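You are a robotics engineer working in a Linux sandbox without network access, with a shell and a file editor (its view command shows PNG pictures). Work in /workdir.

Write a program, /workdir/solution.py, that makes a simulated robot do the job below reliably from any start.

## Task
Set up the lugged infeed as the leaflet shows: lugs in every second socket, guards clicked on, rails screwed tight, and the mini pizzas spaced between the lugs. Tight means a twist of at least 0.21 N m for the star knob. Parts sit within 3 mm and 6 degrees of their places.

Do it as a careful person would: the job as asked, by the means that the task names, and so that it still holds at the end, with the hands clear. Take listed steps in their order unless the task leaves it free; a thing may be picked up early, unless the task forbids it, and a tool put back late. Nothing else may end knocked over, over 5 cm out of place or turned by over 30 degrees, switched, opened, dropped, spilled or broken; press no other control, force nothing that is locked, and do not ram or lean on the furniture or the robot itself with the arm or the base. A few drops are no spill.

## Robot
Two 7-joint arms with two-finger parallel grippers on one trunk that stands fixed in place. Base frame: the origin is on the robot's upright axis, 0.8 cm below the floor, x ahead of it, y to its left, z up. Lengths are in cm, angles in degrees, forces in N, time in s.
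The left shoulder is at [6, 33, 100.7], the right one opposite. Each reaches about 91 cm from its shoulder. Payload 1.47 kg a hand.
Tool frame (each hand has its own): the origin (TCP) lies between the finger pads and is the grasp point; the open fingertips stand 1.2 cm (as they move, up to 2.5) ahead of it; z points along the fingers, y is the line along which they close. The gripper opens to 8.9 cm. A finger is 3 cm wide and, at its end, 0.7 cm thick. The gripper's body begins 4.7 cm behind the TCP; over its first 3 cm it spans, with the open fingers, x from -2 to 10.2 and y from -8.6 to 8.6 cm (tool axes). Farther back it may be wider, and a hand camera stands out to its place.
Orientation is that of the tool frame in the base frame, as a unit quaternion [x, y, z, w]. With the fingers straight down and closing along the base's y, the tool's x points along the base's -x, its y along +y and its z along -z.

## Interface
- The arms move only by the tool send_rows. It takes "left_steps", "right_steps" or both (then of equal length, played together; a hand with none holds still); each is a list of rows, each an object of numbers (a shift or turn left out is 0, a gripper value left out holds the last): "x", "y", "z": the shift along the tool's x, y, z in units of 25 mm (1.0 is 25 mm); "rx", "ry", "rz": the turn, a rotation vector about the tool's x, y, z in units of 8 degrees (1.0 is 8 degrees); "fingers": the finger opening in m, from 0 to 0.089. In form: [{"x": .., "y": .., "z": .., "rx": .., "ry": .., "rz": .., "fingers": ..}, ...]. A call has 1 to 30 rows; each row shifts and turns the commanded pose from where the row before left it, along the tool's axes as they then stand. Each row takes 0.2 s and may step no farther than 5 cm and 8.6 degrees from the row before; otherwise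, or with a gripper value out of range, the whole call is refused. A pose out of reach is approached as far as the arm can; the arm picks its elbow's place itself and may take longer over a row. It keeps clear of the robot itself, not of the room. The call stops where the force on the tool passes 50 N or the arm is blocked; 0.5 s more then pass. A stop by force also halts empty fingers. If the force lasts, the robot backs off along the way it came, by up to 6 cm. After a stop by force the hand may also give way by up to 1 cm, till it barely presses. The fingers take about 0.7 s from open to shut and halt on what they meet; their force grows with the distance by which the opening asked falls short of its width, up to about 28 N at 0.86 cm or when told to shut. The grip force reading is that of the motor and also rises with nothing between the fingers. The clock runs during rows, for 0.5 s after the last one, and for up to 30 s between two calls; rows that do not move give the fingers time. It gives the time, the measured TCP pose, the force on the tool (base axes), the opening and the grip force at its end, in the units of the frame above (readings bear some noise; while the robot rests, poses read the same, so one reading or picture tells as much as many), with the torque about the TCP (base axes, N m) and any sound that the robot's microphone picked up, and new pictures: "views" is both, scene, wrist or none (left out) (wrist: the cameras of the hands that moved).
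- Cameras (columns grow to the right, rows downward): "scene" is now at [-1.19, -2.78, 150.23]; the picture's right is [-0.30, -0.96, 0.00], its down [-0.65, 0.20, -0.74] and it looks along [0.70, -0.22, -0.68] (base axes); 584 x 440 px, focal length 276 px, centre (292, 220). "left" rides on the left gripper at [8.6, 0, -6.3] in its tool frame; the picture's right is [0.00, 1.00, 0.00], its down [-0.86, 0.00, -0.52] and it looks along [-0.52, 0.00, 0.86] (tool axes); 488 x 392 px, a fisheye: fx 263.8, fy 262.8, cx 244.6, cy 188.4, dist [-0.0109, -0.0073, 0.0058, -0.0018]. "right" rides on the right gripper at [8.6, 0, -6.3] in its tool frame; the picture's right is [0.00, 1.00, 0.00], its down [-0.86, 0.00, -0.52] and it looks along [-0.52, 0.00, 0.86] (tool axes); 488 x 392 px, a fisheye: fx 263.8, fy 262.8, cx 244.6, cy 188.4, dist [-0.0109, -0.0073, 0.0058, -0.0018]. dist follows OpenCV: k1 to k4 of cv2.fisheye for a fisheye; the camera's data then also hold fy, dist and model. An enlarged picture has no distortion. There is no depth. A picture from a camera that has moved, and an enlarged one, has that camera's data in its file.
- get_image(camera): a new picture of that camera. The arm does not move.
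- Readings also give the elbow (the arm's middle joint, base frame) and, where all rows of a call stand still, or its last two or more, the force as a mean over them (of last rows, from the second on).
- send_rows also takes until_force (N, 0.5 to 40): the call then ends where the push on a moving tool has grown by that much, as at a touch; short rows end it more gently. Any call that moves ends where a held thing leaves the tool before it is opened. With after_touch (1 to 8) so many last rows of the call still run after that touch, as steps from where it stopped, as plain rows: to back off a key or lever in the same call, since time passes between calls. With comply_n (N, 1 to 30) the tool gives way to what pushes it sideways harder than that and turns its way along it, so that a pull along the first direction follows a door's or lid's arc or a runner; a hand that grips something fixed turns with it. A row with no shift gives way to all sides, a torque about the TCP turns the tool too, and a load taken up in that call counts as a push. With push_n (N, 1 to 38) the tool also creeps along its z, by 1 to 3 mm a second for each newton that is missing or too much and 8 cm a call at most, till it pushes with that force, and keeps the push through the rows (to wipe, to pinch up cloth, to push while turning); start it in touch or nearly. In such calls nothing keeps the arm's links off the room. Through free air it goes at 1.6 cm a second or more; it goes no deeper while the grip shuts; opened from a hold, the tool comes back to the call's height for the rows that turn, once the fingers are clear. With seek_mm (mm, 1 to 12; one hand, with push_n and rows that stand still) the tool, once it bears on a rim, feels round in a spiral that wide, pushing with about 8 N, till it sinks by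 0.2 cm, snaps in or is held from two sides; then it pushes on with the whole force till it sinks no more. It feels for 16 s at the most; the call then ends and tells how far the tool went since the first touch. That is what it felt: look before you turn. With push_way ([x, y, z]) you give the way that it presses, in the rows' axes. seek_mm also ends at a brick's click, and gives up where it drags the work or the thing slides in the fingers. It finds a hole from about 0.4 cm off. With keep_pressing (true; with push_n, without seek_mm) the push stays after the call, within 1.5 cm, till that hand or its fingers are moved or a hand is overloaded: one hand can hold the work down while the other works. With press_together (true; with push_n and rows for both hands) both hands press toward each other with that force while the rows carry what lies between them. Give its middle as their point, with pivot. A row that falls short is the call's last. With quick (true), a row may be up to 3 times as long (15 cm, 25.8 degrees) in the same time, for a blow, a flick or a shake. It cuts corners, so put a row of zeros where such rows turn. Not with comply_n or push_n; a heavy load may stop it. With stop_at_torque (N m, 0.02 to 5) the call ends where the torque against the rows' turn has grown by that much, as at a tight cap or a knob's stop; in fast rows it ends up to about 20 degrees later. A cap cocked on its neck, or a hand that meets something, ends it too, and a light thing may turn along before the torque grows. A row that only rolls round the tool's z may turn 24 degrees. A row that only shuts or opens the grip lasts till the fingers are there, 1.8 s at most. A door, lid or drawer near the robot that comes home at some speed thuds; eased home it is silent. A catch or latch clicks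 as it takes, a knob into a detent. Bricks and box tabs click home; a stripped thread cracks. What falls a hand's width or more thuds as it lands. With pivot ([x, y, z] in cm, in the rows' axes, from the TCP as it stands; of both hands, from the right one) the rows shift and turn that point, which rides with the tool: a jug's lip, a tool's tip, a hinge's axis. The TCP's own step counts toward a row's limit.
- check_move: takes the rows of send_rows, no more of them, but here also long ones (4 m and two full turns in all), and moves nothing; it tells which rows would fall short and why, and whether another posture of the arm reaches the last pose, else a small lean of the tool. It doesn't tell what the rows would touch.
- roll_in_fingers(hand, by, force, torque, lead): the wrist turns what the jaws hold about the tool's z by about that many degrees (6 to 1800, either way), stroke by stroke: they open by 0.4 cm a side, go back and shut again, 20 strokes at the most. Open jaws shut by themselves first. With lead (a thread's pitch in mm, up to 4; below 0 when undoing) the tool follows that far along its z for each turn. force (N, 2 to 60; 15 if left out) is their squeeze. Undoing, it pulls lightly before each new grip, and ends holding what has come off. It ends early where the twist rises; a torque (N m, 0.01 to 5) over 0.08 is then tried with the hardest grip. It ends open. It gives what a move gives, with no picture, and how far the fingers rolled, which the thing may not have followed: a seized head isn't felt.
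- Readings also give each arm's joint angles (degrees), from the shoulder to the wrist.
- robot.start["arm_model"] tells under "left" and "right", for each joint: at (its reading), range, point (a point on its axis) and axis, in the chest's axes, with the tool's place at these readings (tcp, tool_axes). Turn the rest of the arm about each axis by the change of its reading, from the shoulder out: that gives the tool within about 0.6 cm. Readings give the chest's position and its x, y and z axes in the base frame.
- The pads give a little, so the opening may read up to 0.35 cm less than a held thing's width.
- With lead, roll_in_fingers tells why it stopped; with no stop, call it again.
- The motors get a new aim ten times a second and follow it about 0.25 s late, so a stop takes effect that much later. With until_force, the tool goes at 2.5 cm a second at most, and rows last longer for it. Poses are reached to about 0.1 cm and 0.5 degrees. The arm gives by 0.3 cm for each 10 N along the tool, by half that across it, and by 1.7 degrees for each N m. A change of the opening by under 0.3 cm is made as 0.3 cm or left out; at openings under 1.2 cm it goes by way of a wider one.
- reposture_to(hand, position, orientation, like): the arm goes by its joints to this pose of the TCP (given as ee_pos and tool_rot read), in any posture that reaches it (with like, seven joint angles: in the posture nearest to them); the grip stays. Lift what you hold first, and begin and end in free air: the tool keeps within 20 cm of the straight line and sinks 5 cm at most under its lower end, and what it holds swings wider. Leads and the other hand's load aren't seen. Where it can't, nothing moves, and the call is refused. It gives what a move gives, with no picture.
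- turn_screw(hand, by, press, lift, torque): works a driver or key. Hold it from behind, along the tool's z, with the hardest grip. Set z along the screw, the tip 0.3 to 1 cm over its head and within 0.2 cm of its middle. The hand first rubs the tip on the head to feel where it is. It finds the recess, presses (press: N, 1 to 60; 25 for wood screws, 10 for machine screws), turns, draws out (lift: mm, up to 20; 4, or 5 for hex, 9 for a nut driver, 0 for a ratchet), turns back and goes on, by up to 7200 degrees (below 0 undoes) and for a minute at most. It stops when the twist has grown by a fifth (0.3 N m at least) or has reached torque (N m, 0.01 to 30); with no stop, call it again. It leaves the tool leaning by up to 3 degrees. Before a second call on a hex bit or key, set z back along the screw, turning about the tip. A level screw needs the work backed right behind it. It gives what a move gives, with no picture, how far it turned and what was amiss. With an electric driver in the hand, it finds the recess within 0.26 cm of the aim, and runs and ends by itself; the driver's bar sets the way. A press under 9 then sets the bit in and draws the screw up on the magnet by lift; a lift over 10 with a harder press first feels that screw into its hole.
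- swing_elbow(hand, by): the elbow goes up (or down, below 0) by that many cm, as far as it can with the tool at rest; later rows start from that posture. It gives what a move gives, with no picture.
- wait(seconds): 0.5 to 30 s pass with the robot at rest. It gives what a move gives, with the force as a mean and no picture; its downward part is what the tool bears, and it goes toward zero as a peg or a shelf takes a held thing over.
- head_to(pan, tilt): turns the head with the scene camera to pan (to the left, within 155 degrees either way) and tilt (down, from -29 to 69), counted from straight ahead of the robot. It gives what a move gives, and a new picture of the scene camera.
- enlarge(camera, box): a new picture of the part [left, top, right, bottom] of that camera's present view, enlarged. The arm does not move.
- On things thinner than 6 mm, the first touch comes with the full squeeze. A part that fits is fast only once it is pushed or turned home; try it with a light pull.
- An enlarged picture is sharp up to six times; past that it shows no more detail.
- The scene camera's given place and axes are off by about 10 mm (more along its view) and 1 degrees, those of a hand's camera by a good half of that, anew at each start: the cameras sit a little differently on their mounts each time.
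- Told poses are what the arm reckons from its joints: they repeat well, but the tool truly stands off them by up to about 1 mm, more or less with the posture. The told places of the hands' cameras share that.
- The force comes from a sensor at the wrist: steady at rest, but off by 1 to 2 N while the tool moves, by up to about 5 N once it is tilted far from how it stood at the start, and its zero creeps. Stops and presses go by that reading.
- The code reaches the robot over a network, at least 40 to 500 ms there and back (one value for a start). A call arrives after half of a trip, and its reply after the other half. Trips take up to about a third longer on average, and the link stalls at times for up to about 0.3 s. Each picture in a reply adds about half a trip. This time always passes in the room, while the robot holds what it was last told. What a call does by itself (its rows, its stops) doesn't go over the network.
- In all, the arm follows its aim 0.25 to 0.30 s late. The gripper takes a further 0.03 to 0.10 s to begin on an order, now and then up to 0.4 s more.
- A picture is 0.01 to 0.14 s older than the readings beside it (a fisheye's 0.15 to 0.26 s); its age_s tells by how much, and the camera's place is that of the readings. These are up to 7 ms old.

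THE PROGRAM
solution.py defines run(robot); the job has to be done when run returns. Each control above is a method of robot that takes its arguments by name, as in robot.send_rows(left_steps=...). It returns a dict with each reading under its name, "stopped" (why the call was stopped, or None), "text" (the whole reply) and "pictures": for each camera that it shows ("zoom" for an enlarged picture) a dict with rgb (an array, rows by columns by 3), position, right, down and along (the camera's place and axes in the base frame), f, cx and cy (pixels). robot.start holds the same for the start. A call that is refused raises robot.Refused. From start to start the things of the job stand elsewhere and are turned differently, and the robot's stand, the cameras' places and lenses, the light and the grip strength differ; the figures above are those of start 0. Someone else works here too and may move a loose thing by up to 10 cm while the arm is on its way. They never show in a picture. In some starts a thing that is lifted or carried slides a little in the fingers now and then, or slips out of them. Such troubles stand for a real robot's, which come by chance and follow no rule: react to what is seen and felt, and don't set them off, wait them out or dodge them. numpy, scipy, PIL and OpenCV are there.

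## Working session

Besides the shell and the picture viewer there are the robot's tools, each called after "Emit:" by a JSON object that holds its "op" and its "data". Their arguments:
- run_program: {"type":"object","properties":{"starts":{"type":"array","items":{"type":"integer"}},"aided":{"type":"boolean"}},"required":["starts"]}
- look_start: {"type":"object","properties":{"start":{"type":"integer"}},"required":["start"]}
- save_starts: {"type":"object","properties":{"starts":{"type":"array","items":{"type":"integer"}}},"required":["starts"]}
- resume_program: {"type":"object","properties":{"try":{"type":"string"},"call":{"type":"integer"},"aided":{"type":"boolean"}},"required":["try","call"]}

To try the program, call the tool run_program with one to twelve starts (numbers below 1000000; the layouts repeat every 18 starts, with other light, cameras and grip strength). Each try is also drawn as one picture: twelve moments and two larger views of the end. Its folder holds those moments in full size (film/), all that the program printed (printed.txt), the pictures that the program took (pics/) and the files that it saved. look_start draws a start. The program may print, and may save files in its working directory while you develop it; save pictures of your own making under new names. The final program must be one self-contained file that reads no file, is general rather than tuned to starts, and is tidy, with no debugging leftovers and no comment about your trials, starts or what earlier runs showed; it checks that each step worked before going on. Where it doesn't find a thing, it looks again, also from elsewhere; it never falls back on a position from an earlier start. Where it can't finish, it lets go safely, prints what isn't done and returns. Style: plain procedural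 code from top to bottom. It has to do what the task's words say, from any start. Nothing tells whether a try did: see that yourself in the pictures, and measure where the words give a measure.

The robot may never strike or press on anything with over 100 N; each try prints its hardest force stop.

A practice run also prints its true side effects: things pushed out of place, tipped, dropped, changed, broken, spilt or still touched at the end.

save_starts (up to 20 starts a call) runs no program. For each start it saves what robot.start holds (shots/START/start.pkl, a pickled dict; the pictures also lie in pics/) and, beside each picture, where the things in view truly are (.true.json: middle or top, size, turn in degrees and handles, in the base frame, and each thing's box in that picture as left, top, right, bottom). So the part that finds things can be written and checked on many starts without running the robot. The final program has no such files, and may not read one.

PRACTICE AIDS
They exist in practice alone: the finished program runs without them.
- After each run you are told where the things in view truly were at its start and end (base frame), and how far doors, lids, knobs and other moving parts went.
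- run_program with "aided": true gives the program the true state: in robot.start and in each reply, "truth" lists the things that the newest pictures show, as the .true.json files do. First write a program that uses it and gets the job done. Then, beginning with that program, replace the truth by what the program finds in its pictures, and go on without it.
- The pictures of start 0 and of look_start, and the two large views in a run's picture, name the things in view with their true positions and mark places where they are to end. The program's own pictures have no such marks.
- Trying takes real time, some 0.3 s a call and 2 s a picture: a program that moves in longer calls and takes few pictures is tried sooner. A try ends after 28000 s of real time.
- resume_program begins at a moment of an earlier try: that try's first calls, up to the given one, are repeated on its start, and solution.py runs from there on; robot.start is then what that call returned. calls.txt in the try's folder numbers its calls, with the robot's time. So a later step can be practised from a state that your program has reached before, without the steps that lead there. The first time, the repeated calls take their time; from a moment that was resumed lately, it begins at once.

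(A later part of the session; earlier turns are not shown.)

```bash
cd /workdir && cat src/e_plan.py src/f_handle.py
```

```text
# ---------------------------------------------------------------- choosing grasps

HEADINGS = np.arange(0, 360, 15)
PITCHES = (0, 4, -4, 8, -8, 12, -12, 16, -16, 22, -22, 30, -30, 38, -38, 52, 60)
NUDGES = ((0, 0, 0), (0.6, 0, 0), (-0.6, 0, 0), (0, 0, 0.35))
STYLES = list(product(PITCHES, NUDGES))


def grasp_of(kind, heading, pitch, nudge):
    """How the tool holds a part from a heading in the part's frame, or None if it can't."""
    slant = ahead = 1.5 * np.sin(np.radians(pitch))
    if kind.righted and heading % 180 == 0:
        width, room, tips, ahead = kind.width, 1.2, max(kind.middle - abs(slant), 0.25), 0
    elif pitch > 40:
        return None
    elif kind is LUG and heading % 180 == 90:
        width, room, tips = 1.0, 1.3, 2.6
    elif kind is GUARD and heading % 90 == 0:
        width, room, tips = 4.0 if heading % 180 else 5.0, 1.2, 0.5
    elif kind is KNOB:
        width, room, tips = 3.08, 1.3, 1.35
    elif kind is PIZZA:
        width, room, tips = 5.4, 0.5, 0.3
    else:
        return None
    pose = tool_pose((ahead, 0, tips + abs(slant)), 0, lean(pitch, 0)) @ frame((0, 0, -tip_ahead(width)))
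    return SimpleNamespace(pose=upright((0, 0, 0), heading) @ shifted(pose, nudge), width=width, opening=width + room)


@cache
def gripper_points(opening):
    """Points all over the lower faces of the gripper."""
    steps = [np.linspace(0, 1, count)[:, None] for count in (5, 9)]
    points = []
    for solid in gripper_solids(opening):
        corners = solid[np.lexsort(solid.T)]
        a, b, c, _ = corners[-4:]
        share = steps[int(norm(b - a) > 5)]
        points += [a + share * (b - a) + across * (c - a) for across in share]
        points += [low + share * (high - low) for low, high in zip(corners[-4:], corners[:4])]
    return np.concatenate(points)


def obstacles(job, but=None):
    """All that stands on the table, as columns: pose, half size, corner radius, top."""
    columns = [(np.eye(4), BED_HALF, 0, DECK_Z)] + job.fixtures
    for x, y in product((-1, 1), repeat=2):
        columns += [(upright((x * STUD_X, y * STUD_Y, 0)), (0, 0), 0.4, STUD_TOP),
                    (upright((x * 26, y * 9, 0)), (2, 1.3), 0, TABLE_Z + 0.8),
                    (upright((x * BLOCK_X, y, 0)), (1.65, 1.15), 0, 1.5)]
    for part in job.parts:
        if part is not but:
            points = apply(part.pose, np.concatenate(part.kind.solids))
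            centre, size, yaw = cv2.minAreaRect(np.float32(points[:, :2]))
            radius = min(size) / 2 * part.kind.round
            half = np.maximum(np.array(size) / 2, part.kind is RAIL) - radius
            columns.append((upright((*centre, 0), yaw), half, radius, points[:, 2].max()))
    return columns


def clearance(columns, points):
    """How far sideways the points (bed frame) stay from all columns that are as high as they."""
    least = 5.0 if points[:, 2].min() > TABLE_Z else -1.0
    for pose, half, radius, top in columns:
        low = points[points[:, 2] < top + 0.2, :2]
        if len(low):
            gaps = np.abs((low - pose[:2, 3]) @ pose[:2, :2]) - half
            least = min(least, norm(np.maximum(gaps, 0), axis=1).min() - radius)
    return least


def effort(arm, tool, hover=HOVER):
    """How awkward it is for an arm to work with the tool at a pose in the bed frame."""
    pose = arm.bed @ tool
    if tilt_of(pose) < 115 or not reaches(arm, pose, raised(pose, hover)):
        return np.inf
    roll = abs(wrap(heading_and_swing(pose)[0] - outward(arm, pose[:3, 3])))
    cramped = norm((apply(pose, (0, 0, -WRIST_BACK)) - arm.shoulder)[:2]) < 17
    return np.inf if roll > 165 or cramped else roll / 30


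def grasp_costs(job, part, pose):
    """The cost of holding the part at a pose, by arm, heading and style."""
    columns = [column for column in obstacles(job, part)
               if distance(column[0], pose) < 14 + max(column[1])]
    costs = np.full((len(job.arms), len(HEADINGS), len(STYLES)), np.inf)
    for (h, heading), (p, style) in product(enumerate(HEADINGS), enumerate(STYLES)):
        grasp = grasp_of(part.kind, heading, *style)
        efforts = np.array([effort(arm, pose @ grasp.pose) if grasp else np.inf for arm in job.arms])
        if efforts.min() < np.inf:
            room = clearance(columns, apply(pose @ grasp.pose, gripper_points(grasp.opening)))
            if room > 0.15:
                costs[:, h, p] = efforts + 40 * max(0, 0.8 - room)
    return costs


def strokes_of(costs):
    """How far a knob can be turned clockwise from each centred grasp, in whole lobes."""
    free = np.cumprod([np.roll(np.isfinite(costs), k, axis=1) for k in range(1, 21)], axis=0)
    return free.sum(0) // 4 * 60 * [not any(nudge) for _, nudge in STYLES]


def best_leg(job, kind, start_costs, end, end_costs):
    """The cheapest way for one hand to take a part and set it down at the end pose."""
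    own = [abs(pitch) * (1 + (kind is PIZZA)) + 20 * any(nudge) for pitch, nudge in STYLES]
    own = own + np.abs(wrap(HEADINGS, 60))[:, None] * (kind is KNOB)
    shifts = range(0, len(HEADINGS), 1 if kind.round else kind.symmetry // 15)
    totals = np.array([start_costs + own + np.roll(end_costs, -k, axis=1) for k in shifts])
    s, a, h, p = np.unravel_index(totals.argmin(), totals.shape)
    return SimpleNamespace(cost=totals.min(), arm=job.arms[a], grasp=grasp_of(kind, HEADINGS[h], *STYLES[p]),
                           end=end @ upright((0, 0, 0), 15 * shifts[s]), final=False,
                           index=(a, (h + shifts[s]) % len(HEADINGS), p))


def stopovers(job, part, kind):
    """Free places where a part can wait, lying as a kind, for the other hand or another grasp."""
    if kind.righted:
        places = [upright((x, y, z), yaw) for x, (y, z), yaw in
                  product((-21, -8, 0, 8, 21), ((-5.3, DECK_Z), (-15, TABLE_Z)), (0, 180))]
    else:
        places = {"lug": [upright((x, 0, LUG_SEAT)) for x in (0, -10, 10)],
                  "guard": [upright((x, -5.3, DECK_Z), 90) for x in (-8, 0, 8)],
                  "knob": [upright((x, -STUD_Y, DECK_Z)) for x in (-8, 0, 8)],
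                  "pizza": [upright((x, 0, DECK_Z)) for x in (0, -10, 10)]}[kind.name]
    columns, body = obstacles(job, part)[1:], np.concatenate(kind.solids) * 0.9 + 0.1 * UP
    return [place for place in places if clearance(columns, apply(place, body)) > 0]


def cheapest(legs):
    return min(legs, key=lambda leg: leg.cost, default=SimpleNamespace(cost=np.inf))


def righting_leg(job, part, start):
    """The leg that stands a fallen part up, once it has been laid out where that can be done."""
    kind = part.kind
    ends = [place @ upright((0, 0, 0), yaw) @ inv(kind.fall) for place in stopovers(job, part, kind.righted)
            for yaw in range(0, 360, 180 if kind.righted is LUG else 90)]
    ends = [(end, grasp_costs(job, part, end)) for end in ends]

    def onward(costs):
        return cheapest(best_leg(job, kind, costs, *end) for end in ends)

    if part.placed and onward(start).cost < np.inf:
        return onward(start)
    legs = []
    for place in stopovers(job, part, kind):
        middle = grasp_costs(job, part, place)
        legs.append(best_leg(job, kind, start, place, middle))
        legs[-1].cost += onward(middle).cost + 0.2 * distance(place, part.pose)
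    return cheapest(legs)


def route(job, part, goal, failures=0):
    """The next leg of a part's way: straight to the goal, or to a stopover.

    After failures, the grasps are shuffled more and more, so that the same one isn't tried forever.
    """
    start = grasp_costs(job, part, part.pose)
    start += np.random.default_rng(failures).uniform(0, 20 * max(failures - 1, 0), start.shape)
    if part.kind.righted:
        return righting_leg(job, part, start)
    end = grasp_costs(job, part, goal)
    strokes = strokes_of(end)
    if part.kind is KNOB:
        end = np.where(strokes > 0, end + 2000 / np.maximum(strokes, 1), np.inf)
    best = best_leg(job, part.kind, start, goal, end)
    best.final, best.stroke = True, strokes[best.index]
    for place in stopovers(job, part, part.kind) if best.cost > end.min() + 35 else ():
        middle = grasp_costs(job, part, place)
        leg = best_leg(job, part.kind, start, place, middle)
        leg.cost += 25 + best_leg(job, part.kind, middle, goal, end).cost - 2 * min(middle.min(), 30)
        if leg.cost < best.cost - 100 * part.placed * best.final:
            best = leg
    return best


# ---------------------------------------------------------------- handling the small parts

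def inspect(job, arm, part):
    """Measures a part again from close by."""
    view = masked(job, look_closely(arm, surroundings(arm, part, 1)), arm.bed, part.pose[2, 3])
    quality, pose = measure([view], part.kind, arm.bed @ part.pose)
    if quality < 0.5:
        raise Mishap(f"the {part.kind.name} is not where it was")
    part.pose = inv(arm.bed) @ pose


def close_on(arm, width, opening=0.0):
    """Shuts the fingers on a part that keeps them this far apart."""
    grip(arm, opening)
    arm.width, arm.gripped_at = width, arm.aim
    check_hold(arm)


def release(arm, opening):
    arm.width = None
    grip(arm, opening)


def squared(held, kind):
    """A part's pose in the tool frame once the jaws have centred it and turned it square."""
    turn = 0 if kind is PIZZA else wrap(bearing(held[1, :3]) - 90, 60 if kind is KNOB else 90)
    return shifted(held @ upright((0, 0, 0), turn), (0, -held[1, 3], 0))


def pick(job, arm, part, grasp):
    """Takes hold of a part; gives its pose in the tool frame."""
    hover = grasp.pose @ frame((0, 0, -HOVER))
    go(arm, within_reach(arm, arm.bed @ part.pose @ hover), grasp.opening + 0.6 * (part.kind is PIZZA))
    inspect(job, arm, part)
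    pose = arm.bed @ part.pose
    settle(arm, pose @ hover)
    if not move(arm, pose @ grasp.pose, 0.4, until_force=6):
        raise Mishap("the fingers met something")
    close_on(arm, *((PIZZA_GRIP, PIZZA_GRIP) if part.kind is PIZZA else (grasp.width, 0)))
    return squared(inv(arm.pose) @ pose, part.kind)


def carry(arm, part, tool):
    """Lifts the held part and brings it over a pose of the tool."""
    if not move(arm, raised(arm.aim, 2.5), 0.5, until_force=15):
        raise Mishap(f"the {part.kind.name} is stuck")
    hanging = 1.9 if part.kind.name == "lug" else 0.5
    travel(arm, within_reach(arm, raised(tool, HOVER)), CARRY_HEIGHT + hanging)


def lower(arm, tool, force=4, beyond=0.25):
    """Lowers the tool until what it holds bears on something; gives its height over the pose."""
    move(arm, raised(tool, -beyond), 0.15, until_force=force)
    return arm.pose[2, 3] - tool[2, 3]


def feel_in(arm, tool, rim, slack, force, turns=(0,)):
    """Taps around a pose until the held part sinks past a rim this high above it.

    The taps lie on a grid of shifts and turns, and follow the place that went deepest.
    A touch above the rim shows that the part has slid down in the fingers.
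    """
    untried = list(product(range(-5, 6), range(-5, 6), turns))
    best, lowest, slid = np.zeros(3), np.inf, 0.0
    if not move(arm, raised(tool, rim + 1.4), 0.45, until_force=8):
        raise Mishap("something is in the way")
    for _ in range(40):
        untried.sort(key=lambda trial: norm(trial - best) + 0.2 * norm(trial) + 0.01 * trial[1])
        trial = np.array(untried.pop(0))
        place = shifted(turned(tool, 0.4 * trial[2] * UP, tool[:3, 3]), arm.bed[:3, :2] @ trial[:2] * 0.13)
        settle(arm, raised(place, arm.aim[2, 3] - tool[2, 3]))
        height = lower(arm, place, force)
        slid = np.clip(height - rim - 0.1, slid, 1.0)
        if height < slack + slid:
            return
        if height < lowest - 0.06:
            best, lowest = trial, height
        move(arm, raised(place, rim + slid + 0.5))
    raise Mishap("the part did not go in")


def let_go(arm, opening):
    release(arm, opening)
    move(arm, arm.aim @ frame((0, 0, -HOVER)), 1.5)


def has_clicked(arm):
    return "snap" in arm.sounds or "click" in arm.sounds


def press_guard(arm, guard):
    """Presses a guard down with the shut fingertips, harder and harder, until it clicks."""
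    heading, swing = heading_and_swing(arm.aim)
    top = apply(arm.bed @ guard, (0, 0, 2 + 1.5 * np.sin(np.radians(norm(swing)))))
    tool = tool_pose(top, heading, swing) @ frame((0, 0, -tip_ahead(2)))
    grip(arm, 2)
    settle(arm, raised(tool, 1.4))
    if lower(arm, tool) > 0.6:
        raise Mishap("the guard is not over its block")
    for force in (16, 23, 30, 38, 38):
        if not has_clicked(arm):
            send(arm, [arm.aim] * 12, push_n=force, push_way=(-tool[2, :3]).tolist())
    move(arm, raised(arm.aim, HOVER), 1)
    if not has_clicked(arm):
        raise Mishap("the guard did not click")
    grip(arm, 6.2)


def twist(arm, axis, angle, step=23.9, **options):
    """Turns the tool about an upright axis; an upright tool turns about its own."""
    leaning = norm(heading_and_swing(arm.aim)[1]) > 1.5
    count = int(np.ceil(abs(angle) / (min(step, 8.4) if leaning else step)))
    return send(arm, [turned(arm.aim, a * UP, axis) if leaning else arm.aim @ upright((0, 0, 0), -a)
                      for a in np.linspace(0, angle, count + 1)[1:]], **options)


def held_twist(arm):
    """The mean of several readings of the torque with which the knob resists."""
    return np.mean([arm.robot.wait(seconds=0.5)[arm.name + "_torque"][2] for _ in range(6)])


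def start_thread(arm, rest, axis):
    """Turns the held knob on the tip of its stud, here and there, until it resists a light pull."""
    for trial in sorted(product(range(-2, 3), repeat=2), key=norm):
        shift = arm.bed[:3, :2] @ trial * 0.15
        move(arm, shifted(rest, shift + (arm.aim[2, 3] - rest[2, 3]) * UP))
        lower(arm, shifted(rest, shift), 3, 0.4)
        move(arm, raised(arm.aim, -0.2))
        pressed = arm.aim
        twist(arm, axis + shift, -60, 8)
        if not move(arm, raised(arm.aim, 1.1), 0.1, until_force=7):
            move(arm, raised(arm.aim, pressed[2, 3] - arm.aim[2, 3]))
            return
        twist(arm, axis + shift, 60)
    raise Mishap("the knob did not catch the thread")


def screw_knob(arm, leg):
    """Screws the held knob down its stud, stroke by stroke, and in small steps once it resists.

    It is done when the twist reads TIGHT, or has read SNUG and the lobes push the pads apart.
    """
    tool, axis = arm.bed @ leg.end @ leg.grasp.pose, (arm.bed @ leg.end)[:3, 3]
    strokes, careful, best, narrowest = 0, 0, 0.0, arm.opening
    while strokes * leg.stroke < 9 * 360:
        done = (heading_and_swing(tool)[0] - heading_and_swing(arm.aim)[0] + 20) % 360 - 20
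        if done > leg.stroke - 2:
            strokes += 1
            release(arm, leg.grasp.opening)
            twist(arm, axis, done)
            settle(arm, raised(tool, max(0, KNOB_TRAVEL - THREAD_PITCH * strokes * leg.stroke / 360)))
            close_on(arm, leg.grasp.width)
            move(arm, raised(arm.aim, -0.15))
            narrowest = min(narrowest, arm.opening)
        elif careful:
            twist(arm, axis, -4, 2)
            careful, best = careful - 1, max(best, held_twist(arm))
            if best > TIGHT or (best > SNUG and arm.opening > narrowest + 0.13):
                return
        elif not twist(arm, axis, done - leg.stroke, 23.9 if (strokes + 1) * leg.stroke < 1700 else 8,
                       stop_at_torque=0.12):
            careful = 15
    raise Mishap("the knob did not get tight")


def put(arm, part, held, leg):
    """Carries the held part to the leg's end, and fits it there or sets it down."""
    kind, end, tool = part.kind, leg.end, arm.bed @ leg.end @ inv(held)
    if kind.round:
        tool = arm.bed @ end @ leg.grasp.pose
        tool = shifted(tool, (arm.bed @ end - tool @ held)[:3, 3])
    if tilt_of(end) > 45:
        kind, end, held = kind.righted, end @ kind.fall, held @ kind.fall
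    to_screw = kind is KNOB and leg.final
    if to_screw and distance(part.pose, end) < 0.6 and not move(arm, raised(arm.aim, 1), 0.1, until_force=7):
        move(arm, arm.gripped_at)
    else:
        carry(arm, part, tool)
        arm.sounds = ""
        if kind is LUG:
            feel_in(arm, tool, -LUG_SEAT, 0.7, 10)
        elif kind is GUARD and leg.final:
            feel_in(arm, tool, 0.9, 0.6, 10)
        elif to_screw:
            move(arm, raised(tool, KNOB_TRAVEL + 1.2), 0.4, until_force=4)
            start_thread(arm, raised(tool, KNOB_TRAVEL), (arm.bed @ end)[:3, 3])
        elif move(arm, raised(tool, 0.8), 0.4, until_force=4):
            settle(arm, raised(tool, 0.8))
            lower(arm, tool, 3, 0.1 if kind is PIZZA else 0.4)
    if to_screw:
        screw_knob(arm, leg)
    part.kind, part.placed = kind, True
    part.pose = upright(end[:3, 3], yaw_of(inv(arm.bed) @ arm.pose @ held))
    let_go(arm, leg.grasp.opening)
    if kind is GUARD and leg.final:
        press_guard(arm, end)


def set_down(arm):
    """Takes whatever the hand still holds back to where it was gripped, and lets go."""
    if holds(arm):
        with suppress(Mishap, arm.robot.Refused):
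            if distance(arm.aim, arm.gripped_at) > 1 and move(arm, raised(arm.aim, 2.5), 0.3, until_force=10):
                travel(arm, within_reach(arm, raised(arm.gripped_at, 2)), 7, 2)
        arm.width = None
        move(arm, raised(arm.aim, TABLE_Z + 2 - (inv(arm.bed) @ arm.aim)[2, 3]), 0.2, until_force=3)
    let_go(arm, max(arm.opening + 1.2, 2.3))


def recover(job, arm, part, trouble):
    """Frees the hand after a mishap and looks for the part where it was last known to be."""
    print(f"Trying again, since {trouble}.")
    if arm.width is not None and not holds(arm):
        part.pose = inv(arm.bed) @ arm.pose @ inv(arm.gripped_at) @ arm.bed @ part.pose
    set_down(arm)
    forget(job, part)
    job.astray = part
    job.ghosts = [ghost for ghost in job.ghosts if distance(ghost.pose, part.pose) > 8]
    note_parts(job, *look_down(job, *part.pose[:2, 3]))


def fit(job, kind, goal, topping=None):
    """Brings a part of a kind to its goal and checks that it sits there."""
    failures = 0
    for _ in range(20):
        part = find(job, kind, goal, topping)
        leg = route(job, part, goal, failures)
        if leg.cost == np.inf:
            part.stuck = True
            continue
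        try:
            put(leg.arm, part, pick(job, leg.arm, part, leg.grasp), leg)
            inspect(job, leg.arm, part)
        except (Mishap, job.robot.Refused) as trouble:
            failures += 1
            recover(job, leg.arm, part, trouble)
            continue
        if leg.final and distance(part.pose, goal) < (0.17 if kind is PIZZA else 0.4):
            part.pose, part.fitted = goal, True
            for other in job.parts:
                other.stuck = False
            return part
    raise Unfinished(f"a {kind.name} could not be fitted")
```

```bash
cd /workdir && cat src/g_rails.py src/x_run.py dev/hooks.py dev/summ.py
```

```text
# ---------------------------------------------------------------- handling the rails

RAIL_HOVER = 2.7
EASY_ROLL, MOST_ROLL = 18, 26


def bar_pinch(heading, pitch, roll):
    """A grip across the middle of the bar, with the tool rolled about the bar to reach farther."""
    middle = (0, 0, 0.75 + 0.35 * abs(np.sin(np.radians(roll))))
    pose = frame(middle, (roll, 0, 0)) @ tool_pose((0, 0, 0), heading, lean(pitch, 0))
    lowest = apply(pose, gripper_solids(2.6)[:2])[..., 2].min()
    return SimpleNamespace(pose=pose @ frame((0, 0, (0.1 - lowest) / pose[2, 2])), middle=middle,
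                           roll=roll, width=1.4, opening=2.6, cost=abs(roll) + 0.2 * abs(pitch))


def tab_pinch(x, heading, pitch):
    """A grip across a tab, whose sides stay square to the pads however far the tool leans."""
    slant = 1.5 * np.sin(np.radians(pitch))
    tip = (x, -2.6 - slant * (heading < 0), 0.1 + slant)
    pose = tool_pose(tip, heading, lean(pitch, heading)) @ frame((0, 0, -tip_ahead(4.2)))
    return SimpleNamespace(pose=pose, middle=tip, roll=0, width=3.0, opening=4.2, cost=pitch)


def workable(job, rail, arm, tool, opening):
    return (effort(arm, tool, RAIL_HOVER) < np.inf and
            clearance(obstacles(job, rail), apply(raised(tool, 0.3), gripper_points(opening))) > 0.3)


def first_holds(job, rail, pose, pinches):
    """The arms and pinches that work on the rail at a pose, the easiest first."""
    options = sorted(product(job.arms, pinches), key=lambda option: option[1].cost + 0.1 * effort(
        option[0], pose @ option[1].pose, RAIL_HOVER))
    return ((arm, pinch) for arm, pinch in options if workable(job, rail, arm, pose @ pinch.pose, pinch.opening))


def rail_legs(job, rail, way, pinches, end_for):
    """The ways to take the rail to an end pose, where the tool is rolled as little as it can be."""
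    for arm, pinch in first_holds(job, rail, rail.pose, pinches):
        for roll in sorted(range(-MOST_ROLL, MOST_ROLL + 1, 2), key=abs)[:1 if way is drag_rail else None]:
            tool = end_for(arm) @ turned(pinch.pose, (roll - pinch.roll, 0, 0), pinch.middle)
            if workable(job, rail, arm, tool, pinch.opening):
                yield SimpleNamespace(arm=arm, pinch=pinch, way=way, end=end_for(arm), tool=arm.bed @ tool)


def rail_routes(job, rail, goal):
    """A rail is dragged within easy reach, carried to the deck, and from there set on its studs."""
    rolls = range(-MOST_ROLL, MOST_ROLL + 1, 2)
    if abs(rail.pose[1, 3] - goal[1, 3]) < 1.5 and norm(turn_of(inv(goal) @ rail.pose)) < 3:
        pinches = [bar_pinch(*style) for style in product((0, 180), PITCHES[:11], rolls)]
        yield from rail_legs(job, rail, seat_rail, pinches, lambda arm: goal)
    lifts = [bar_pinch(heading, 0, roll) for heading, roll in product((0, 180), rolls)]
    drags = [tab_pinch(*style) for style in product((-STUD_X, STUD_X), (90, -90), range(0, 56, 4))]

    def strain(pose):
        roll = next((pinch.cost for _, pinch in first_holds(job, rail, pose, lifts)), np.inf)
        return max(roll, EASY_ROLL - 4) + 0.3 * distance(pose, rail.pose)

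    present = strain(rail.pose)
    if present > EASY_ROLL:
        (x, y), yaw = rail.pose[:2, 3], 180 * round(yaw_of(rail.pose) / 180)
        places = [upright((x + np.sign(x) * shift, new_y, TABLE_Z), yaw) for shift, new_y in
                  product(range(0, 15, 2), np.arange(11.8 if yaw else 15.2, 18, 0.9))]
        for cost, place in sorted(((strain(place), place) for place in places), key=lambda pair: pair[0]):
            if cost < present - 3:
                yield from rail_legs(job, rail, drag_rail, drags, lambda arm: place)
    yield from rail_legs(job, rail, carry_rail, lifts, lambda arm: shifted(goal, (10 * arm.side, 0.18 * goal[1, 3], 0)))


def survey_rail(arm, rail):
    """Measures a rail from high enough to see both its ends."""
    hover_over(arm, rail.pose[:3, 3], 25)
    quality, pose = measure([look(arm)], RAIL, arm.bed @ rail.pose, (1, 1, 3))
    if quality < 0.4:
        raise Mishap("the rail is not where it was")
    rail.pose = inv(arm.bed) @ pose


def pinch_rail(arm, rail, pinch):
    """Feels for the surface beside the rail with the fingertips, and shuts them."""
    tool = arm.bed @ rail.pose @ pinch.pose
    go(arm, within_reach(arm, raised(tool, HOVER)), pinch.opening)
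    strip = box(pinch.middle[0] + np.linspace(-2.5, 2.5, 9), (0.2,), (1.5,))
    if greenness(*colours_at(look(arm), arm.bed @ rail.pose, strip).T + 5)[1].mean() < 0.5:
        raise Mishap("the rail is not where it was")
    settle(arm, raised(tool, RAIL_HOVER))
    if lower(arm, tool, 3, 0.6) > 0.35:
        raise Mishap("the fingers met something")
    move(arm, arm.aim @ frame((0, 0, 0.6 * np.tan(np.radians(abs(pinch.roll))) - 0.1)))
    close_on(arm, pinch.width)


def drag_rail(arm, leg):
    if not move(arm, raised(leg.tool, arm.aim[2, 3] + 0.1 - leg.tool[2, 3]), 0.4, until_force=15):
        raise Mishap("the rail is stuck")


def carry_rail(arm, leg):
    """Lifts the rail over the lugs, turns it round there if need be, and lays it on the deck."""
    heading = heading_and_swing(leg.tool)[0]
    half_turns = round((heading_and_swing(arm.aim)[0] - heading) / 180)
    over = apply(arm.bed, (leg.end[0, 3], -RAIL_Y, 9.5))
    move(arm, within_reach(arm, raised(arm.aim, 3)), 0.3)
    for pose in (tool_pose(over, heading + 180 * half_turns), tool_pose(over, heading), raised(leg.tool, 2)):
        travel(arm, within_reach(arm, pose), 7, 2)
    lower(arm, leg.tool, 4, 0.8)


def seat_rail(arm, leg):
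    move(arm, raised(arm.aim, RAIL_HOVER), 0.5)
    move(arm, raised(leg.tool, RAIL_HOVER), 1)
    feel_in(arm, leg.tool, STUD_TOP - DECK_Z, 0.35, 3, (-2, -1, 0, 1, 2))


def fit_rail(job, goal, side):
    """Brings the rail from one side of the table to its goal and checks that it lies there."""
    for _ in range(12):
        rail = find(job, RAIL, upright((25 * side, 17, 0)))
        arm = nearest_arm(job, rail.pose[:3, 3])
        try:
            survey_rail(arm, rail)
            ends = apply(inv(goal) @ rail.pose, box(STUD_X, (0,), (0,))) - box(STUD_X, (0,), (0,))
            if np.all(np.abs(ends) < (0.6, 0.35, 0.6)):
                rail.pose, rail.fitted = goal, True
                return
            leg = next(rail_routes(job, rail, goal), None)
            if leg is None:
                raise Unfinished("no hand can get at a rail")
            arm = leg.arm
            pinch_rail(arm, rail, leg.pinch)
            leg.way(arm, leg)
            rail.pose, rail.placed = leg.end, True
            let_go(arm, leg.pinch.opening)
        except (Mishap, job.robot.Refused) as trouble:
            recover(job, arm, rail, trouble)
    raise Unfinished("a rail could not be fitted")


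# ---------------------------------------------------------------- the job

def get_ready(job):
    """Finds and measures the infeed, and surveys the parts around it."""
    bed = find_bed(job.robot, job.hands)
    for arm in job.hands:
        arm.bed = bed
    for arm in job.hands[::-1]:
        if norm((apply(bed, (10 * arm.side, 0, 0)) - arm.shoulder)[:2]) < 80:
            calibrate(arm)
            job.arms.append(arm)
    if not job.arms:
        raise Unfinished("the infeed is out of reach")
    for x, y in LOOKOUTS[6::-1]:
        view, bed = look_down(job, x, y)
        if not job.fixtures:
            note_board(job, view, bed)
        note_parts(job, view, bed)


def fit_lugs(job):
    find(job, LUG, np.eye(4))
    lugs = np.array([part.pose[:3, 3] for part in job.parts if part.kind is LUG])
    middle, half = (lugs.max(0) + lugs.min(0)) / 2, np.ptp(lugs, axis=0)[:2] / 2 + 2.6
    job.fixtures.append((upright(middle), half, 0, TABLE_Z + 2))
    for x in SOCKET_XS[::-2]:
        fit(job, LUG, upright((x, 0, LUG_SEAT)))


def fit_guards(job):
    for x in (BLOCK_X, -BLOCK_X):
        fit(job, GUARD, upright((x, 0, DECK_Z)))


def fit_rails(job):
    near_side = nearest_arm(job, (0, 0, 0)).side
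    fit_rail(job, upright((0, RAIL_Y, DECK_Z), 180), near_side)
    fit_rail(job, upright((0, -RAIL_Y, DECK_Z)), -near_side)


def fit_knobs(job):
    for x, y in product((STUD_X, -STUD_X), (STUD_Y, -STUD_Y)):
        fit(job, KNOB, upright((x, y, KNOB_SEAT)))


def still_at(job, part, goal):
    """Whether a part that only lies in its place is still there; if not, it counts as loose again."""
    arm = nearest_arm(job, goal[:3, 3])
    hover_over(arm, goal[:3, 3], 16)
    part.fitted = False
    try:
        inspect(job, arm, part)
        part.fitted = distance(part.pose, goal) < 0.24
    except Mishap as trouble:
        recover(job, arm, part, trouble)
    return part.fitted


def place_pizzas(job):
    """Sets a pizza between each two lugs, the toppings in turn, and looks them all over at the end."""
    goals = [upright((x, 0, DECK_Z)) for x in SOCKET_XS[1::2]]
    pizzas = [None] * len(goals)
    for _ in range(4):
        gaps = [k for k, goal in enumerate(goals) if not (pizzas[k] and still_at(job, pizzas[k], goal))]
        if not gaps:
            return
        for k in gaps:
            pizzas[k] = fit(job, PIZZA, goals[k], "spinach" if k % 2 else "pepperoni")
    raise Unfinished("the pizzas did not stay in their places")


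def run(robot):
    left, right = hands = [make_arm(robot, name) for name in SHOULDERS]
    left.other, right.other = right, left
    job = SimpleNamespace(robot=robot, hands=hands, arms=[], parts=[], fixtures=[], ghosts=[], astray=None)
    steps = {"lugs": fit_lugs, "guards": fit_guards, "rails": fit_rails,
             "star knobs": fit_knobs, "pizzas": place_pizzas}
    try:
        get_ready(job)
        for name in list(steps):
            steps[name](job)
            del steps[name]
        print("The infeed is set up.")
    except (Unfinished, Mishap, robot.Refused) as trouble:
        print(f"Stopped, since {trouble}. Not done: {', '.join(steps)}.")
    for arm in hands:
        with suppress(Mishap, robot.Refused):
            if not arm.parked:
                set_down(arm)
                park(arm)


# ==== DEV HOOKS
import pickle as _pk, time as _tm, traceback as _tb, builtins as _bi
np.set_printoptions(suppress=True,precision=2,linewidth=220)
class _S: drop=None; drops={}; t=0; n=0; depth=0; truth=None; f=None; job=None; views=0
def note(*a):
    if _S.f is None: _S.f=open('log.txt','w')
    _bi.print(f'{_S.n:4d} {_S.t:6.0f} '+' '*_S.depth,*a,file=_S.f,flush=True)
def print(*a): note('PRINT',*a); _bi.print(_S.n,*a)
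def _p(P): return f'({P[0,3]:.2f},{P[1,3]:.2f},{P[2,3]:.2f} y{yaw_of(P):.1f} t{tilt_of(P):.1f})'
def _f(x):
    if isinstance(x,np.ndarray): return _p(x) if x.shape==(4,4) else (str(x) if x.size<8 else 'arr')
    if isinstance(x,SimpleNamespace):
        if hasattr(x,'name'): return x.name+''.join(f'#{i}' for i,k in enumerate(FALLEN) if k is x)
        if hasattr(x,'kind'): return _f(x.kind)+_p(x.pose)+(f'?{x.quality:.2f}' if getattr(x,'doubtful',0) else '')
        if hasattr(x,'grasp'): return f'leg[{x.arm.name} c{x.cost:.0f} {_f(x.grasp)} end{_p(x.end)} {x.final} {getattr(x,"stroke","")}]'
        if hasattr(x,'pinch'): return f'rleg[{x.way.__name__} {x.arm.name} {x.pinch.middle[0]} c{x.pinch.cost} r{x.pinch.roll} end{_p(x.end)}]'
        if hasattr(x,'width'): return f'grasp{_p(x.pose)}'
        return '.'
    if isinstance(x,(float,np.floating)): return f'{x:.2f}'
    if isinstance(x,tuple): return '('+','.join(map(_f,x))+')'
    if isinstance(x,list): return f'list{len(x)}'
    return str(x)[:40]
def _state(a): return f'at{_p(inv(a.bed)@a.pose)} F{a.force@a.bed[:3,:3]} T{a.torque@a.bed[:3,:3]} w{a.opening} g{a.squeeze} J{np.round(a.joints).astype(int)}'
def _wrap(name,state=False,pre=False,post=None):
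    g=globals()
    if name not in g: return
    fn=g[name]
    def w(*a,**k):
        args=' '.join(map(_f,a))+' '+' '.join(f'{q}={_f(v)}' for q,v in k.items())
        if pre: note('>',name,args)
        _S.depth+=1
        try: r=fn(*a,**k)
        finally: _S.depth-=1
        if not pre or r is not None: note(name,'' if pre else args,'->',_f(r),_state(a[0]) if state else '')
        if post: post(r,*a)
        return r
    g[name]=w
class _R:
    def __init__(s,r): s.r=r; s.start=r.start; s.Refused=r.Refused
    def __getattr__(s,n):
        def call(**k):
            _S.n+=1
            cut=None
            if _S.drop and n=='send_rows':
                key=[q for q in k if q.endswith('_steps')][0]; rows=k[key]; cut=int(_S.rng.integers(0,len(rows)))
                k[key]=rows[:cut+2]; rows[cut]['fingers']=min(.089,_S.drop/100+.012); _S.drop=None
            try: r=getattr(s.r,n)(**k)
            except s.r.Refused as e: note('REFUSED',n,e); raise
            if cut is not None: r=dict(r,stopped=f'stopped in row {cut+1}: FORCED the held thing left the tool')
            _S.t=r.get('time',_S.t); _S.truth=r.get('truth',_S.truth)
            h=[l for l in r['text'].splitlines() if l.startswith('heard')]
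            if h: note('HEARD',h)
            if r['stopped'] and 'as much as was asked' not in r['stopped']: note('STOP',r['stopped'][:150])
            return r
        return call
_ALL=KINDS+FALLEN
def _pp(p): return p and dict(vars(p),kind=[k is p.kind for k in _ALL].index(True))
def _save(job,name):
    arms=[dict({k:v for k,v in vars(a).items() if k not in('robot','other')},lens=dict(a.lens,rgb=np.zeros(a.lens['rgb'].shape[:2]+(0,)))) for a in job.hands]
    _pk.dump(dict(arms=arms,use=[a.name for a in job.arms],fixtures=job.fixtures,parts=[*map(_pp,job.parts)],ghosts=[*map(_pp,job.ghosts)],astray=_pp(job.astray)),open(name,'wb'))
def _load(robot):
    import base64,zlib
    d=_pk.loads(zlib.decompress(base64.b64decode(_JOB))); arms=[SimpleNamespace(**a,robot=robot) for a in d['arms']]
    arms[0].other,arms[1].other=arms[1],arms[0]
    for a in arms: take_readings(a,robot.start); a.aim=a.pose; a.parked=a.parked and not _MID
    U=lambda p:p and SimpleNamespace(**dict(p,kind=_ALL[p['kind']]))
    return SimpleNamespace(robot=robot,hands=arms,arms=[a for n in d['use'] for a in arms if a.name==n],fixtures=d['fixtures'],astray=U(d['astray']),ghosts=[*map(U,d['ghosts'])],parts=[*map(U,d['parts'])])
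_find=find
def find(job,*a):
    _save(job,f'job{_S.n}.pkl'); return _find(job,*a)
def _view(v,arm,pic):
    _pk.dump(dict(n=_S.n,hand=arm.name,mount=arm.mount,gain=arm.gain,bed=arm.bed,camera=arm.camera,opening=arm.opening,truth=_S.truth,pic=dict(pic,rgb=cv2.imencode('.png',pic['rgb'])[1])),open('views.pkl','ab'))
def _truth(r,arm,part,*a):
    note('    now',_f(part))
    T=[t for t in _S.truth or [] if part.kind.name in t['name']]
    if T:
        t=min(T,key=lambda t:norm(t['centre']-(arm.bed@part.pose)[:3,3])); note('    true',apply(inv(arm.bed),t['centre']),round(t['yaw']-yaw_of(arm.bed),1),t['tilt'])
_hv=hand_view
def hand_view(arm,pic):
    v=_hv(arm,pic); _view(v,arm,pic); return v
_ms=measure
def measure(*a,**k):
    r=_ms(*a,**k); _S.q=r[0]; return r
for _n in ('fit','pick','put','press_guard','screw_knob','fit_rail','drag_rail','carry_rail','seat_rail','pinch_rail'): _wrap(_n,pre=True)
for _n in ('lower','twist','close_on','travel','go','let_go'): _wrap(_n,state=True)
for _n in ('route','find_bed','bed_in_scene','held_twist'): _wrap(_n)
_wrap('survey_rail',post=lambda r,*a:(note('    q',round(_S.q,2)),_truth(r,*a)))
_wrap('inspect',post=lambda r,j,*a:(note('    q',round(_S.q,2)),_truth(r,*a)))
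_wrap('look_down'); _wrap('best_posture'); _wrap('examine',post=lambda r,j,p:_truth(r,j.arms[0],p)); _wrap('start_thread',pre=True)
_wrap('adjust',post=lambda r,a,S:note('    ',[len(s[1]) for s in S],a.mount[:3,3],turn_of(a.mount),_p(a.bed),round(yaw_of(a.bed),2)))
_wrap('note_parts',post=lambda r,job,*a:note('    parts',*[_f(p) for p in job.parts if not p.fitted]))
_carry=carry
def carry(arm,part,tool):
    held=inv(arm.pose)@arm.bed@part.pose; _carry(arm,part,tool)
    if _S.truth and part.kind.righted is None and globals().get('_INHAND'):
        look_closely(arm,apply(arm.pose@held,box(3,3,(0,4))))
        T=[t for t in _S.truth if part.kind.name in t['name'] and norm(t['centre']-arm.pose[:3,3])<6]
        if T: note('INHAND',apply(inv(arm.pose),T[0]['centre'])-apply(held,(0,0,bounds(part.kind)[1][2]/2)),T[0]['tilt'])
_tr=travel
def travel(arm,*a):
    if arm.width and _S.drops.get(_S.kind,0)>0 and _S.rng.random()<_S.p:
        _S.drops[_S.kind]-=1; _S.drop=max(arm.width,5.4*(_S.kind=='pizza'))
    return _tr(arm,*a)
_find2=find
def find(job,kind,*a): _S.kind=kind.name; return _find2(job,kind,*a)
_run=run
def run(robot):
    _S.rng=np.random.default_rng(int(robot.start['pictures']['left']['rgb'].sum()) if robot.start.get('pictures',{}).get('left') else 1); _S.drops=dict(globals().get('_DROPS',{})); _S.p=globals().get('_P',.4); _S.kind=None
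    try: _run(_R(robot))
    except Exception: note(_tb.format_exc()); raise
    note('END cpu',round(_tm.process_time()))
import sys,re
# one line per leg: part, arm, pitch, taps, result
for d in sys.argv[1:]:
    print('==',d); out=''
    cal={}
    L=open(f'/workdir/runs/{d}/log.txt').read().splitlines()
    for i,l in enumerate(L):
        b=l[12:].strip(); n=l[:4].strip()
        if b.startswith('adjust'): cal[b.split()[1]]=b.split('->')[1]+L[i+1][12:].strip()
        elif b.startswith('> fit') or b.startswith('> lay') or b.startswith('> draw'):
            for k,v in cal.items(): print(k,v)
            cal={}
            if out: print(out)
            m=re.search(r'\((-?[\d.]+),(-?[\d.]+)',b); out=f'{n} {" ".join(b.split("(")[0].split()[1:])} {float(m[1]):.0f},{float(m[2]):.0f}:' if m else f'{n} {b}'
        elif b.startswith('route'):
            m=re.search(r'leg\[(\w)\w+ c(\S+) grasp\(.*?t([\d.]+)\)',b); out+=f' [{m[1]}{180-float(m[3]):.0f}]' if m else ' [none]'
        elif b.startswith(('> drag_r','> carry_r','> seat_r')): out+=' ['+b[2]+b.split('rleg[w')[1].split(' end')[0]+']'
        elif b.startswith('INHAND'):
            v=[float(x) for x in re.findall(r'-?[\d.]+',b)]
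            if max(map(abs,v[:3]))>.28 or v[3]>2: out+=' {'+b+'}'
        elif b.startswith('held_twist'): out+=b.split('->')[1].strip().replace('0.','.')
        elif b.startswith('twist'): out+='+' if '-> True' in b else ' T'+re.search(r'T\[(.*?)\]',b)[1].split()[-1]
        elif b.startswith('lower'): out+=' '+b.split('->')[1].split()[0]
        elif b.startswith('q '): out+=' q'+b[2:] if float(b[2:])<.8 else ''
        elif b.startswith(('PRINT','STOP','REFUSED')) and 'torque grew' not in b: out+=f' <{n} {b.replace("PRINT Trying again, since ","").split("hand): ")[-1][:45]}>'
        elif b.startswith('HEARD'): out+=' '+b[15:-2]
        elif b.startswith('look_down'): out+=' L'
        elif b.startswith('best_posture'): out+=' E'+b.split('->')[1].split(',')[0].strip(' (')
        elif b.startswith('examine') and '?' not in b: out+='='+b[10:].split('->')[0].strip()
        elif b.startswith('END') or 'Error' in l or 'Unfinished' in l: out+='\n'+l
    print(out)
```

```bash
cd /workdir && ls runs | tail -12 && python3 dev/summ.py 022_start2 022_start6 022_start9 022_start11 | cut -c1-700
```

```text
019_start28
019_start30
019_start33
019_start34
020_start11
021_start11
022_start11
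022_start13
022_start2
022_start22
022_start6
022_start9
== 022_start2
right  0.02[11, 3, 3, 3, 3, 3, 3, 3] [-0.28 -0.06  0.48] [0.01 0.52 0.08] (68.52,-0.29,77.86 y-86.8 t0.0) -86.78
left  0.01[11, 3, 3, 3, 3, 3, 3, 3] [-0.69  0.15  0.27] [-0.25 -0.28  0.7 ] (68.53,-0.39,77.75 y-86.8 t0.0) -86.84
 L L L L L L L
100 fit . lug 25,0: [l0] -0.02 [r0] 0.00
136 fit . lug 15,0: [l30] 1.28 0.26
157 fit . lug 5,0: [l8] 0.99 -0.04
176 fit . lug -5,0: [l0] -0.00
194 fit . lug -15,0: [l0] <204 the held thing left the tool; the commanded p> <205 the part is not in the fingers.> L E0.86 [l0] q0.7 0.66 [l30] -0.15 [l0] 0.01
270 fit . lug -25,0: [l0] -0.00
287 fit . guard 29,0: [l0] 0.01 [r0] 0.10 0.13 snap
331 fit . guard -29,0: [r0] 0.01 [l0] 0.12 0.25 snap
373 fit_rail . 0,4: L -0.10 [d right 15.0 c28 r0] -0.15 [c right 0 c20.0 r20] -0.01 -0.10 [s right 0 c1.6 r0] 1.04 0.06
451 fit_rail . 0,-4: L -0.04 [c left 0 c14.0 r14] 0.01 0.03 [s left 0 c0.0 r0] 1.51 1.54 0.13
510 fit . knob 15,7: [r8] 0.31+++++++++++++++++++++++++++++++++++ T0.05+-.10+.07++.00+.12+.08+.11+.27+.39 q0.58
699 fit . knob 15,-7: [r0] 0.11+++++++++++++++++ T-0.09+.12++.11+.21+.15+.29+.39
815 fit . knob -15,7: [l0] 0.08+++++++++++++++++++ T-0.12+.04+.10+.11+.09+.09+.26+.30+.20+.25+.15
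963 fit . knob -15,-7: [l0] 0.08+++++++++++++++++++ T-0.18+.01+.05+.07+.13+.01+.30+.30+.30+.12+.18
1108 fit . pizza -20,0: [r0] -0.02 [l22] <1137 the fingers met something.> L E0.91 [r0] [r12] 0.06 [r0] [r0] -0.01 [r38] <1197 the fingers met something.> L E0.92 [r0] L E0.90 [r0] L E0.90 [r0] L E0.95 [r0] L E0.89 [r0] L E0.92 [r0] L E0.88 [l4] <1304 the fingers met something.> L E0.92 [r0] L E0.89 [r0] L E0.91 [r0] L E0.89 [r0] L E0.90 [r0] L E0.91 [r0] <1397 PRINT Stopped, since a pizza could not be fit>
1401   2408  END cpu 200
== 022_start6
right  0.01[11, 3, 3, 3, 3, 3, 3, 3] [0.07 0.23 0.63] [-0.01  0.26  0.16] (68.75,-7.30,78.15 y-85.6 t0.0) -85.61
left  0.02[11, 2, 3, 3, 3, 3, 3, 3] [ 0.17  0.1  -1.48] [ 0.13 -0.23  0.07] (68.69,-7.24,77.97 y-85.7 t0.0) -85.68
 L L L L L L L
101 fit . lug 25,0: [l0] 0.99 0.01 [r4] -0.03
140 fit . lug 15,0: [l0] -0.01 [r4] -0.00
177 fit . lug 5,0: [l22] 0.03
195 fit . lug -5,0: [l4] -0.01
211 fit . lug -15,0: [l0] 0.00
227 fit . lug -25,0: [l0] -0.01
243 fit . guard 29,0: [r0] 0.02 [r0] 0.75 0.77 0.87 0.83 1.00 0.10 0.15 snap
302 fit . guard -29,0: [l0] 0.02 [l0] 0.13 0.32 snap
345 fit_rail . 0,4: L -0.06 [d right 15.0 c28 r0] -0.12 [c right 0 c22.0 r22] 0.12 -0.06 [s right 0 c0.0 r0] 1.33 0.05
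424 fit_rail . 0,-4: L 0.08 [d left -15.0 c12 r0] 0.04 [c left 0 c14.0 r14] 0.05 0.09 [s left 0 c0.0 r0] 0.33
497 fit . knob 15,7: [r4] 0.16+++++++++++++++++++++++++++++++++++ T-0.16+-.04++.12+.23+.20+.27+.31+.24+.26
684 fit . knob 15,-7: [r0] <688 the knob is not where it was.> L E1.00 [r0] 0.19+++++++++++++++++ T-0.1+.15++.13+.18+.24+.36
813 fit . knob -15,7: [r0] <817 the knob is not where it was.> L E0.54 E0.60 E0.59 E0.40 [r0] [r0] [l12] 0.11+++++++++++++++++++++++++++++++++++++ T-0.21+-.12+-.04+.02+.03+.12+.11+.17+.26+.01
1069 fit . knob -15,-7: [r0] [r0] L L L E0.87 [r0] L E0.90 [r0] L L L E0.90 [r0] L L L L L L L L L L L L E0.25 E0.28 L L E0.29 L L <1233 PRINT Stopped, since no knob was found that a>
1237   2140  END cpu 357
== 022_start9
right  0.01[11, 3, 3, 3, 3, 3, 3, 3] [ 0.16  0.04 -0.84] [-0.41 -0.02  0.27] (68.14,-7.38,78.69 y-94.8 t0.0) -94.84
left  0.01[11, 3, 3, 3, 3, 3, 3, 3] [-0.48 -0.48 -0.57] [-0.4  -0.58 -0.03] (68.21,-7.32,78.80 y-94.8 t0.0) -94.8
 L L L L L L L
105 fit . lug 25,0: [l0] -0.02 [r8] 0.01
143 fit . lug 15,0: [l0] 0.99 0.00 [r8] -0.01
183 fit . lug 5,0: [l16] 0.03
202 fit . lug -5,0: [l4] -0.01
218 fit . lug -15,0: [l0] 0.00
234 fit . lug -25,0: [l0] 0.04
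250 fit . guard 29,0: [r0] 0.76 0.11 0.17 snap
278 fit . guard -29,0: [l0] 0.76 0.13 0.12 snap
309 fit_rail . 0,4: L -0.08 [c right 0 c16.0 r16] 0.02 -0.07 [s right 0 c0.0 r0] 0.04
363 fit_rail . 0,-4: L -0.07 [d left -15.0 c28 r0] -0.14 [c left 0 c22.0 r22] 0.01 -0.06 [s right 0 c0.0 r0] 0.06
438 fit . knob 15,7: [r0] <443 the knob is not where it was.> L E0.55 E0.53 E0.50 E0.51 [r0] <498 the knob is not where it was.> L E0.88 [r4] 0.19 [r4] 0.11+++++++++++++++++ T-0.04+-.00++.05+.15+.26+.18+.27+.33+.43
661 fit . knob 15,-7: [r0] <665 the knob is not where it was.> L E0.99 [r0] 0.17+++++++++++++++++ T-0.05+.06++.07+.19+.19+.29+.19+.37
805 fit . knob -15,7: [l22] 0.08+++++++++++++++++++++++++++++++++++++ T-0.18+-.12+-.12+.11+.04+.18+.31+.28+.26+.42
1009 fit . knob -15,-7: [l0] 0.10+++++++++++++++++ T-0.13++.02+.05+.13+.10+.19+.27+.26+.28+.17+.22+.29
1160 fit . pizza -20,0: [r4] <1170 the held thing left the tool; the commanded p> -0.00 [l22] <1191 the fingers met something.> L E0.96 [r0] [r0] -0.03 [r0] [r30] -0.00
1244 fit . pizza -10,0: [r4] q0.52
1260 fit . pizza 0,0: [r0] [r0] L L E0.95 [r0] L L E0.95 [r0] L L E0.96 [r0] <1333 the fingers met something.> L E0.96 [r0] L E0.95 [r0] q0.76 <1371 the fingers met something.> L E0.96 [r0] L E0.97 [r0] L E0.95 [r8] q0.75 <1421 the fingers met something.> L E0.95 [r0] L E0.95 [r0] L E0.95 [r0] L E0.95 [r0] L E0.96 [r0] L E0.95 [r4] <1508 the fingers met something.> L E0.96 [r0] L E0.96 [r4] <1542 the fingers met something.> L E0.95 [r0] L E0.95 [r0] <1572 PRINT Stopped, since a pizza could not be fit>
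1576   2973  END cpu 314
== 022_start11
right  0.01[11, 3, 3, 3, 3, 3, 3, 3] [-0.08  0.4  -0.35] [-0.07  0.39  0.14] (66.60,-15.47,77.88 y-94.5 t0.0) -94.48
left  0.01[11, 3, 3, 3, 2, 3, 3, 3] [ 0.13  0.24 -0.48] [-0.79  0.11  0.47] (66.48,-15.45,78.07 y-94.7 t0.0) -94.72
 L L L L L L L
101 fit . lug 25,0: [l4] 0.02 [r0] -0.00
139 fit . lug 15,0: [l4] 0.02 [r0] 0.01
175 fit . lug 5,0: [r22] -0.00
194 fit . lug -5,0: [l12] -0.02
214 fit . lug -15,0: [l0] 0.02
230 fit . lug -25,0: [l0] <239 the held thing left the tool; the commanded p> thud <240 the part is not in the fingers.> L L L L L L L L L L L E0.31 L L E0.32 L L L L <318 PRINT Stopped, since no lug was found that a >
 322    535  END cpu 118
```

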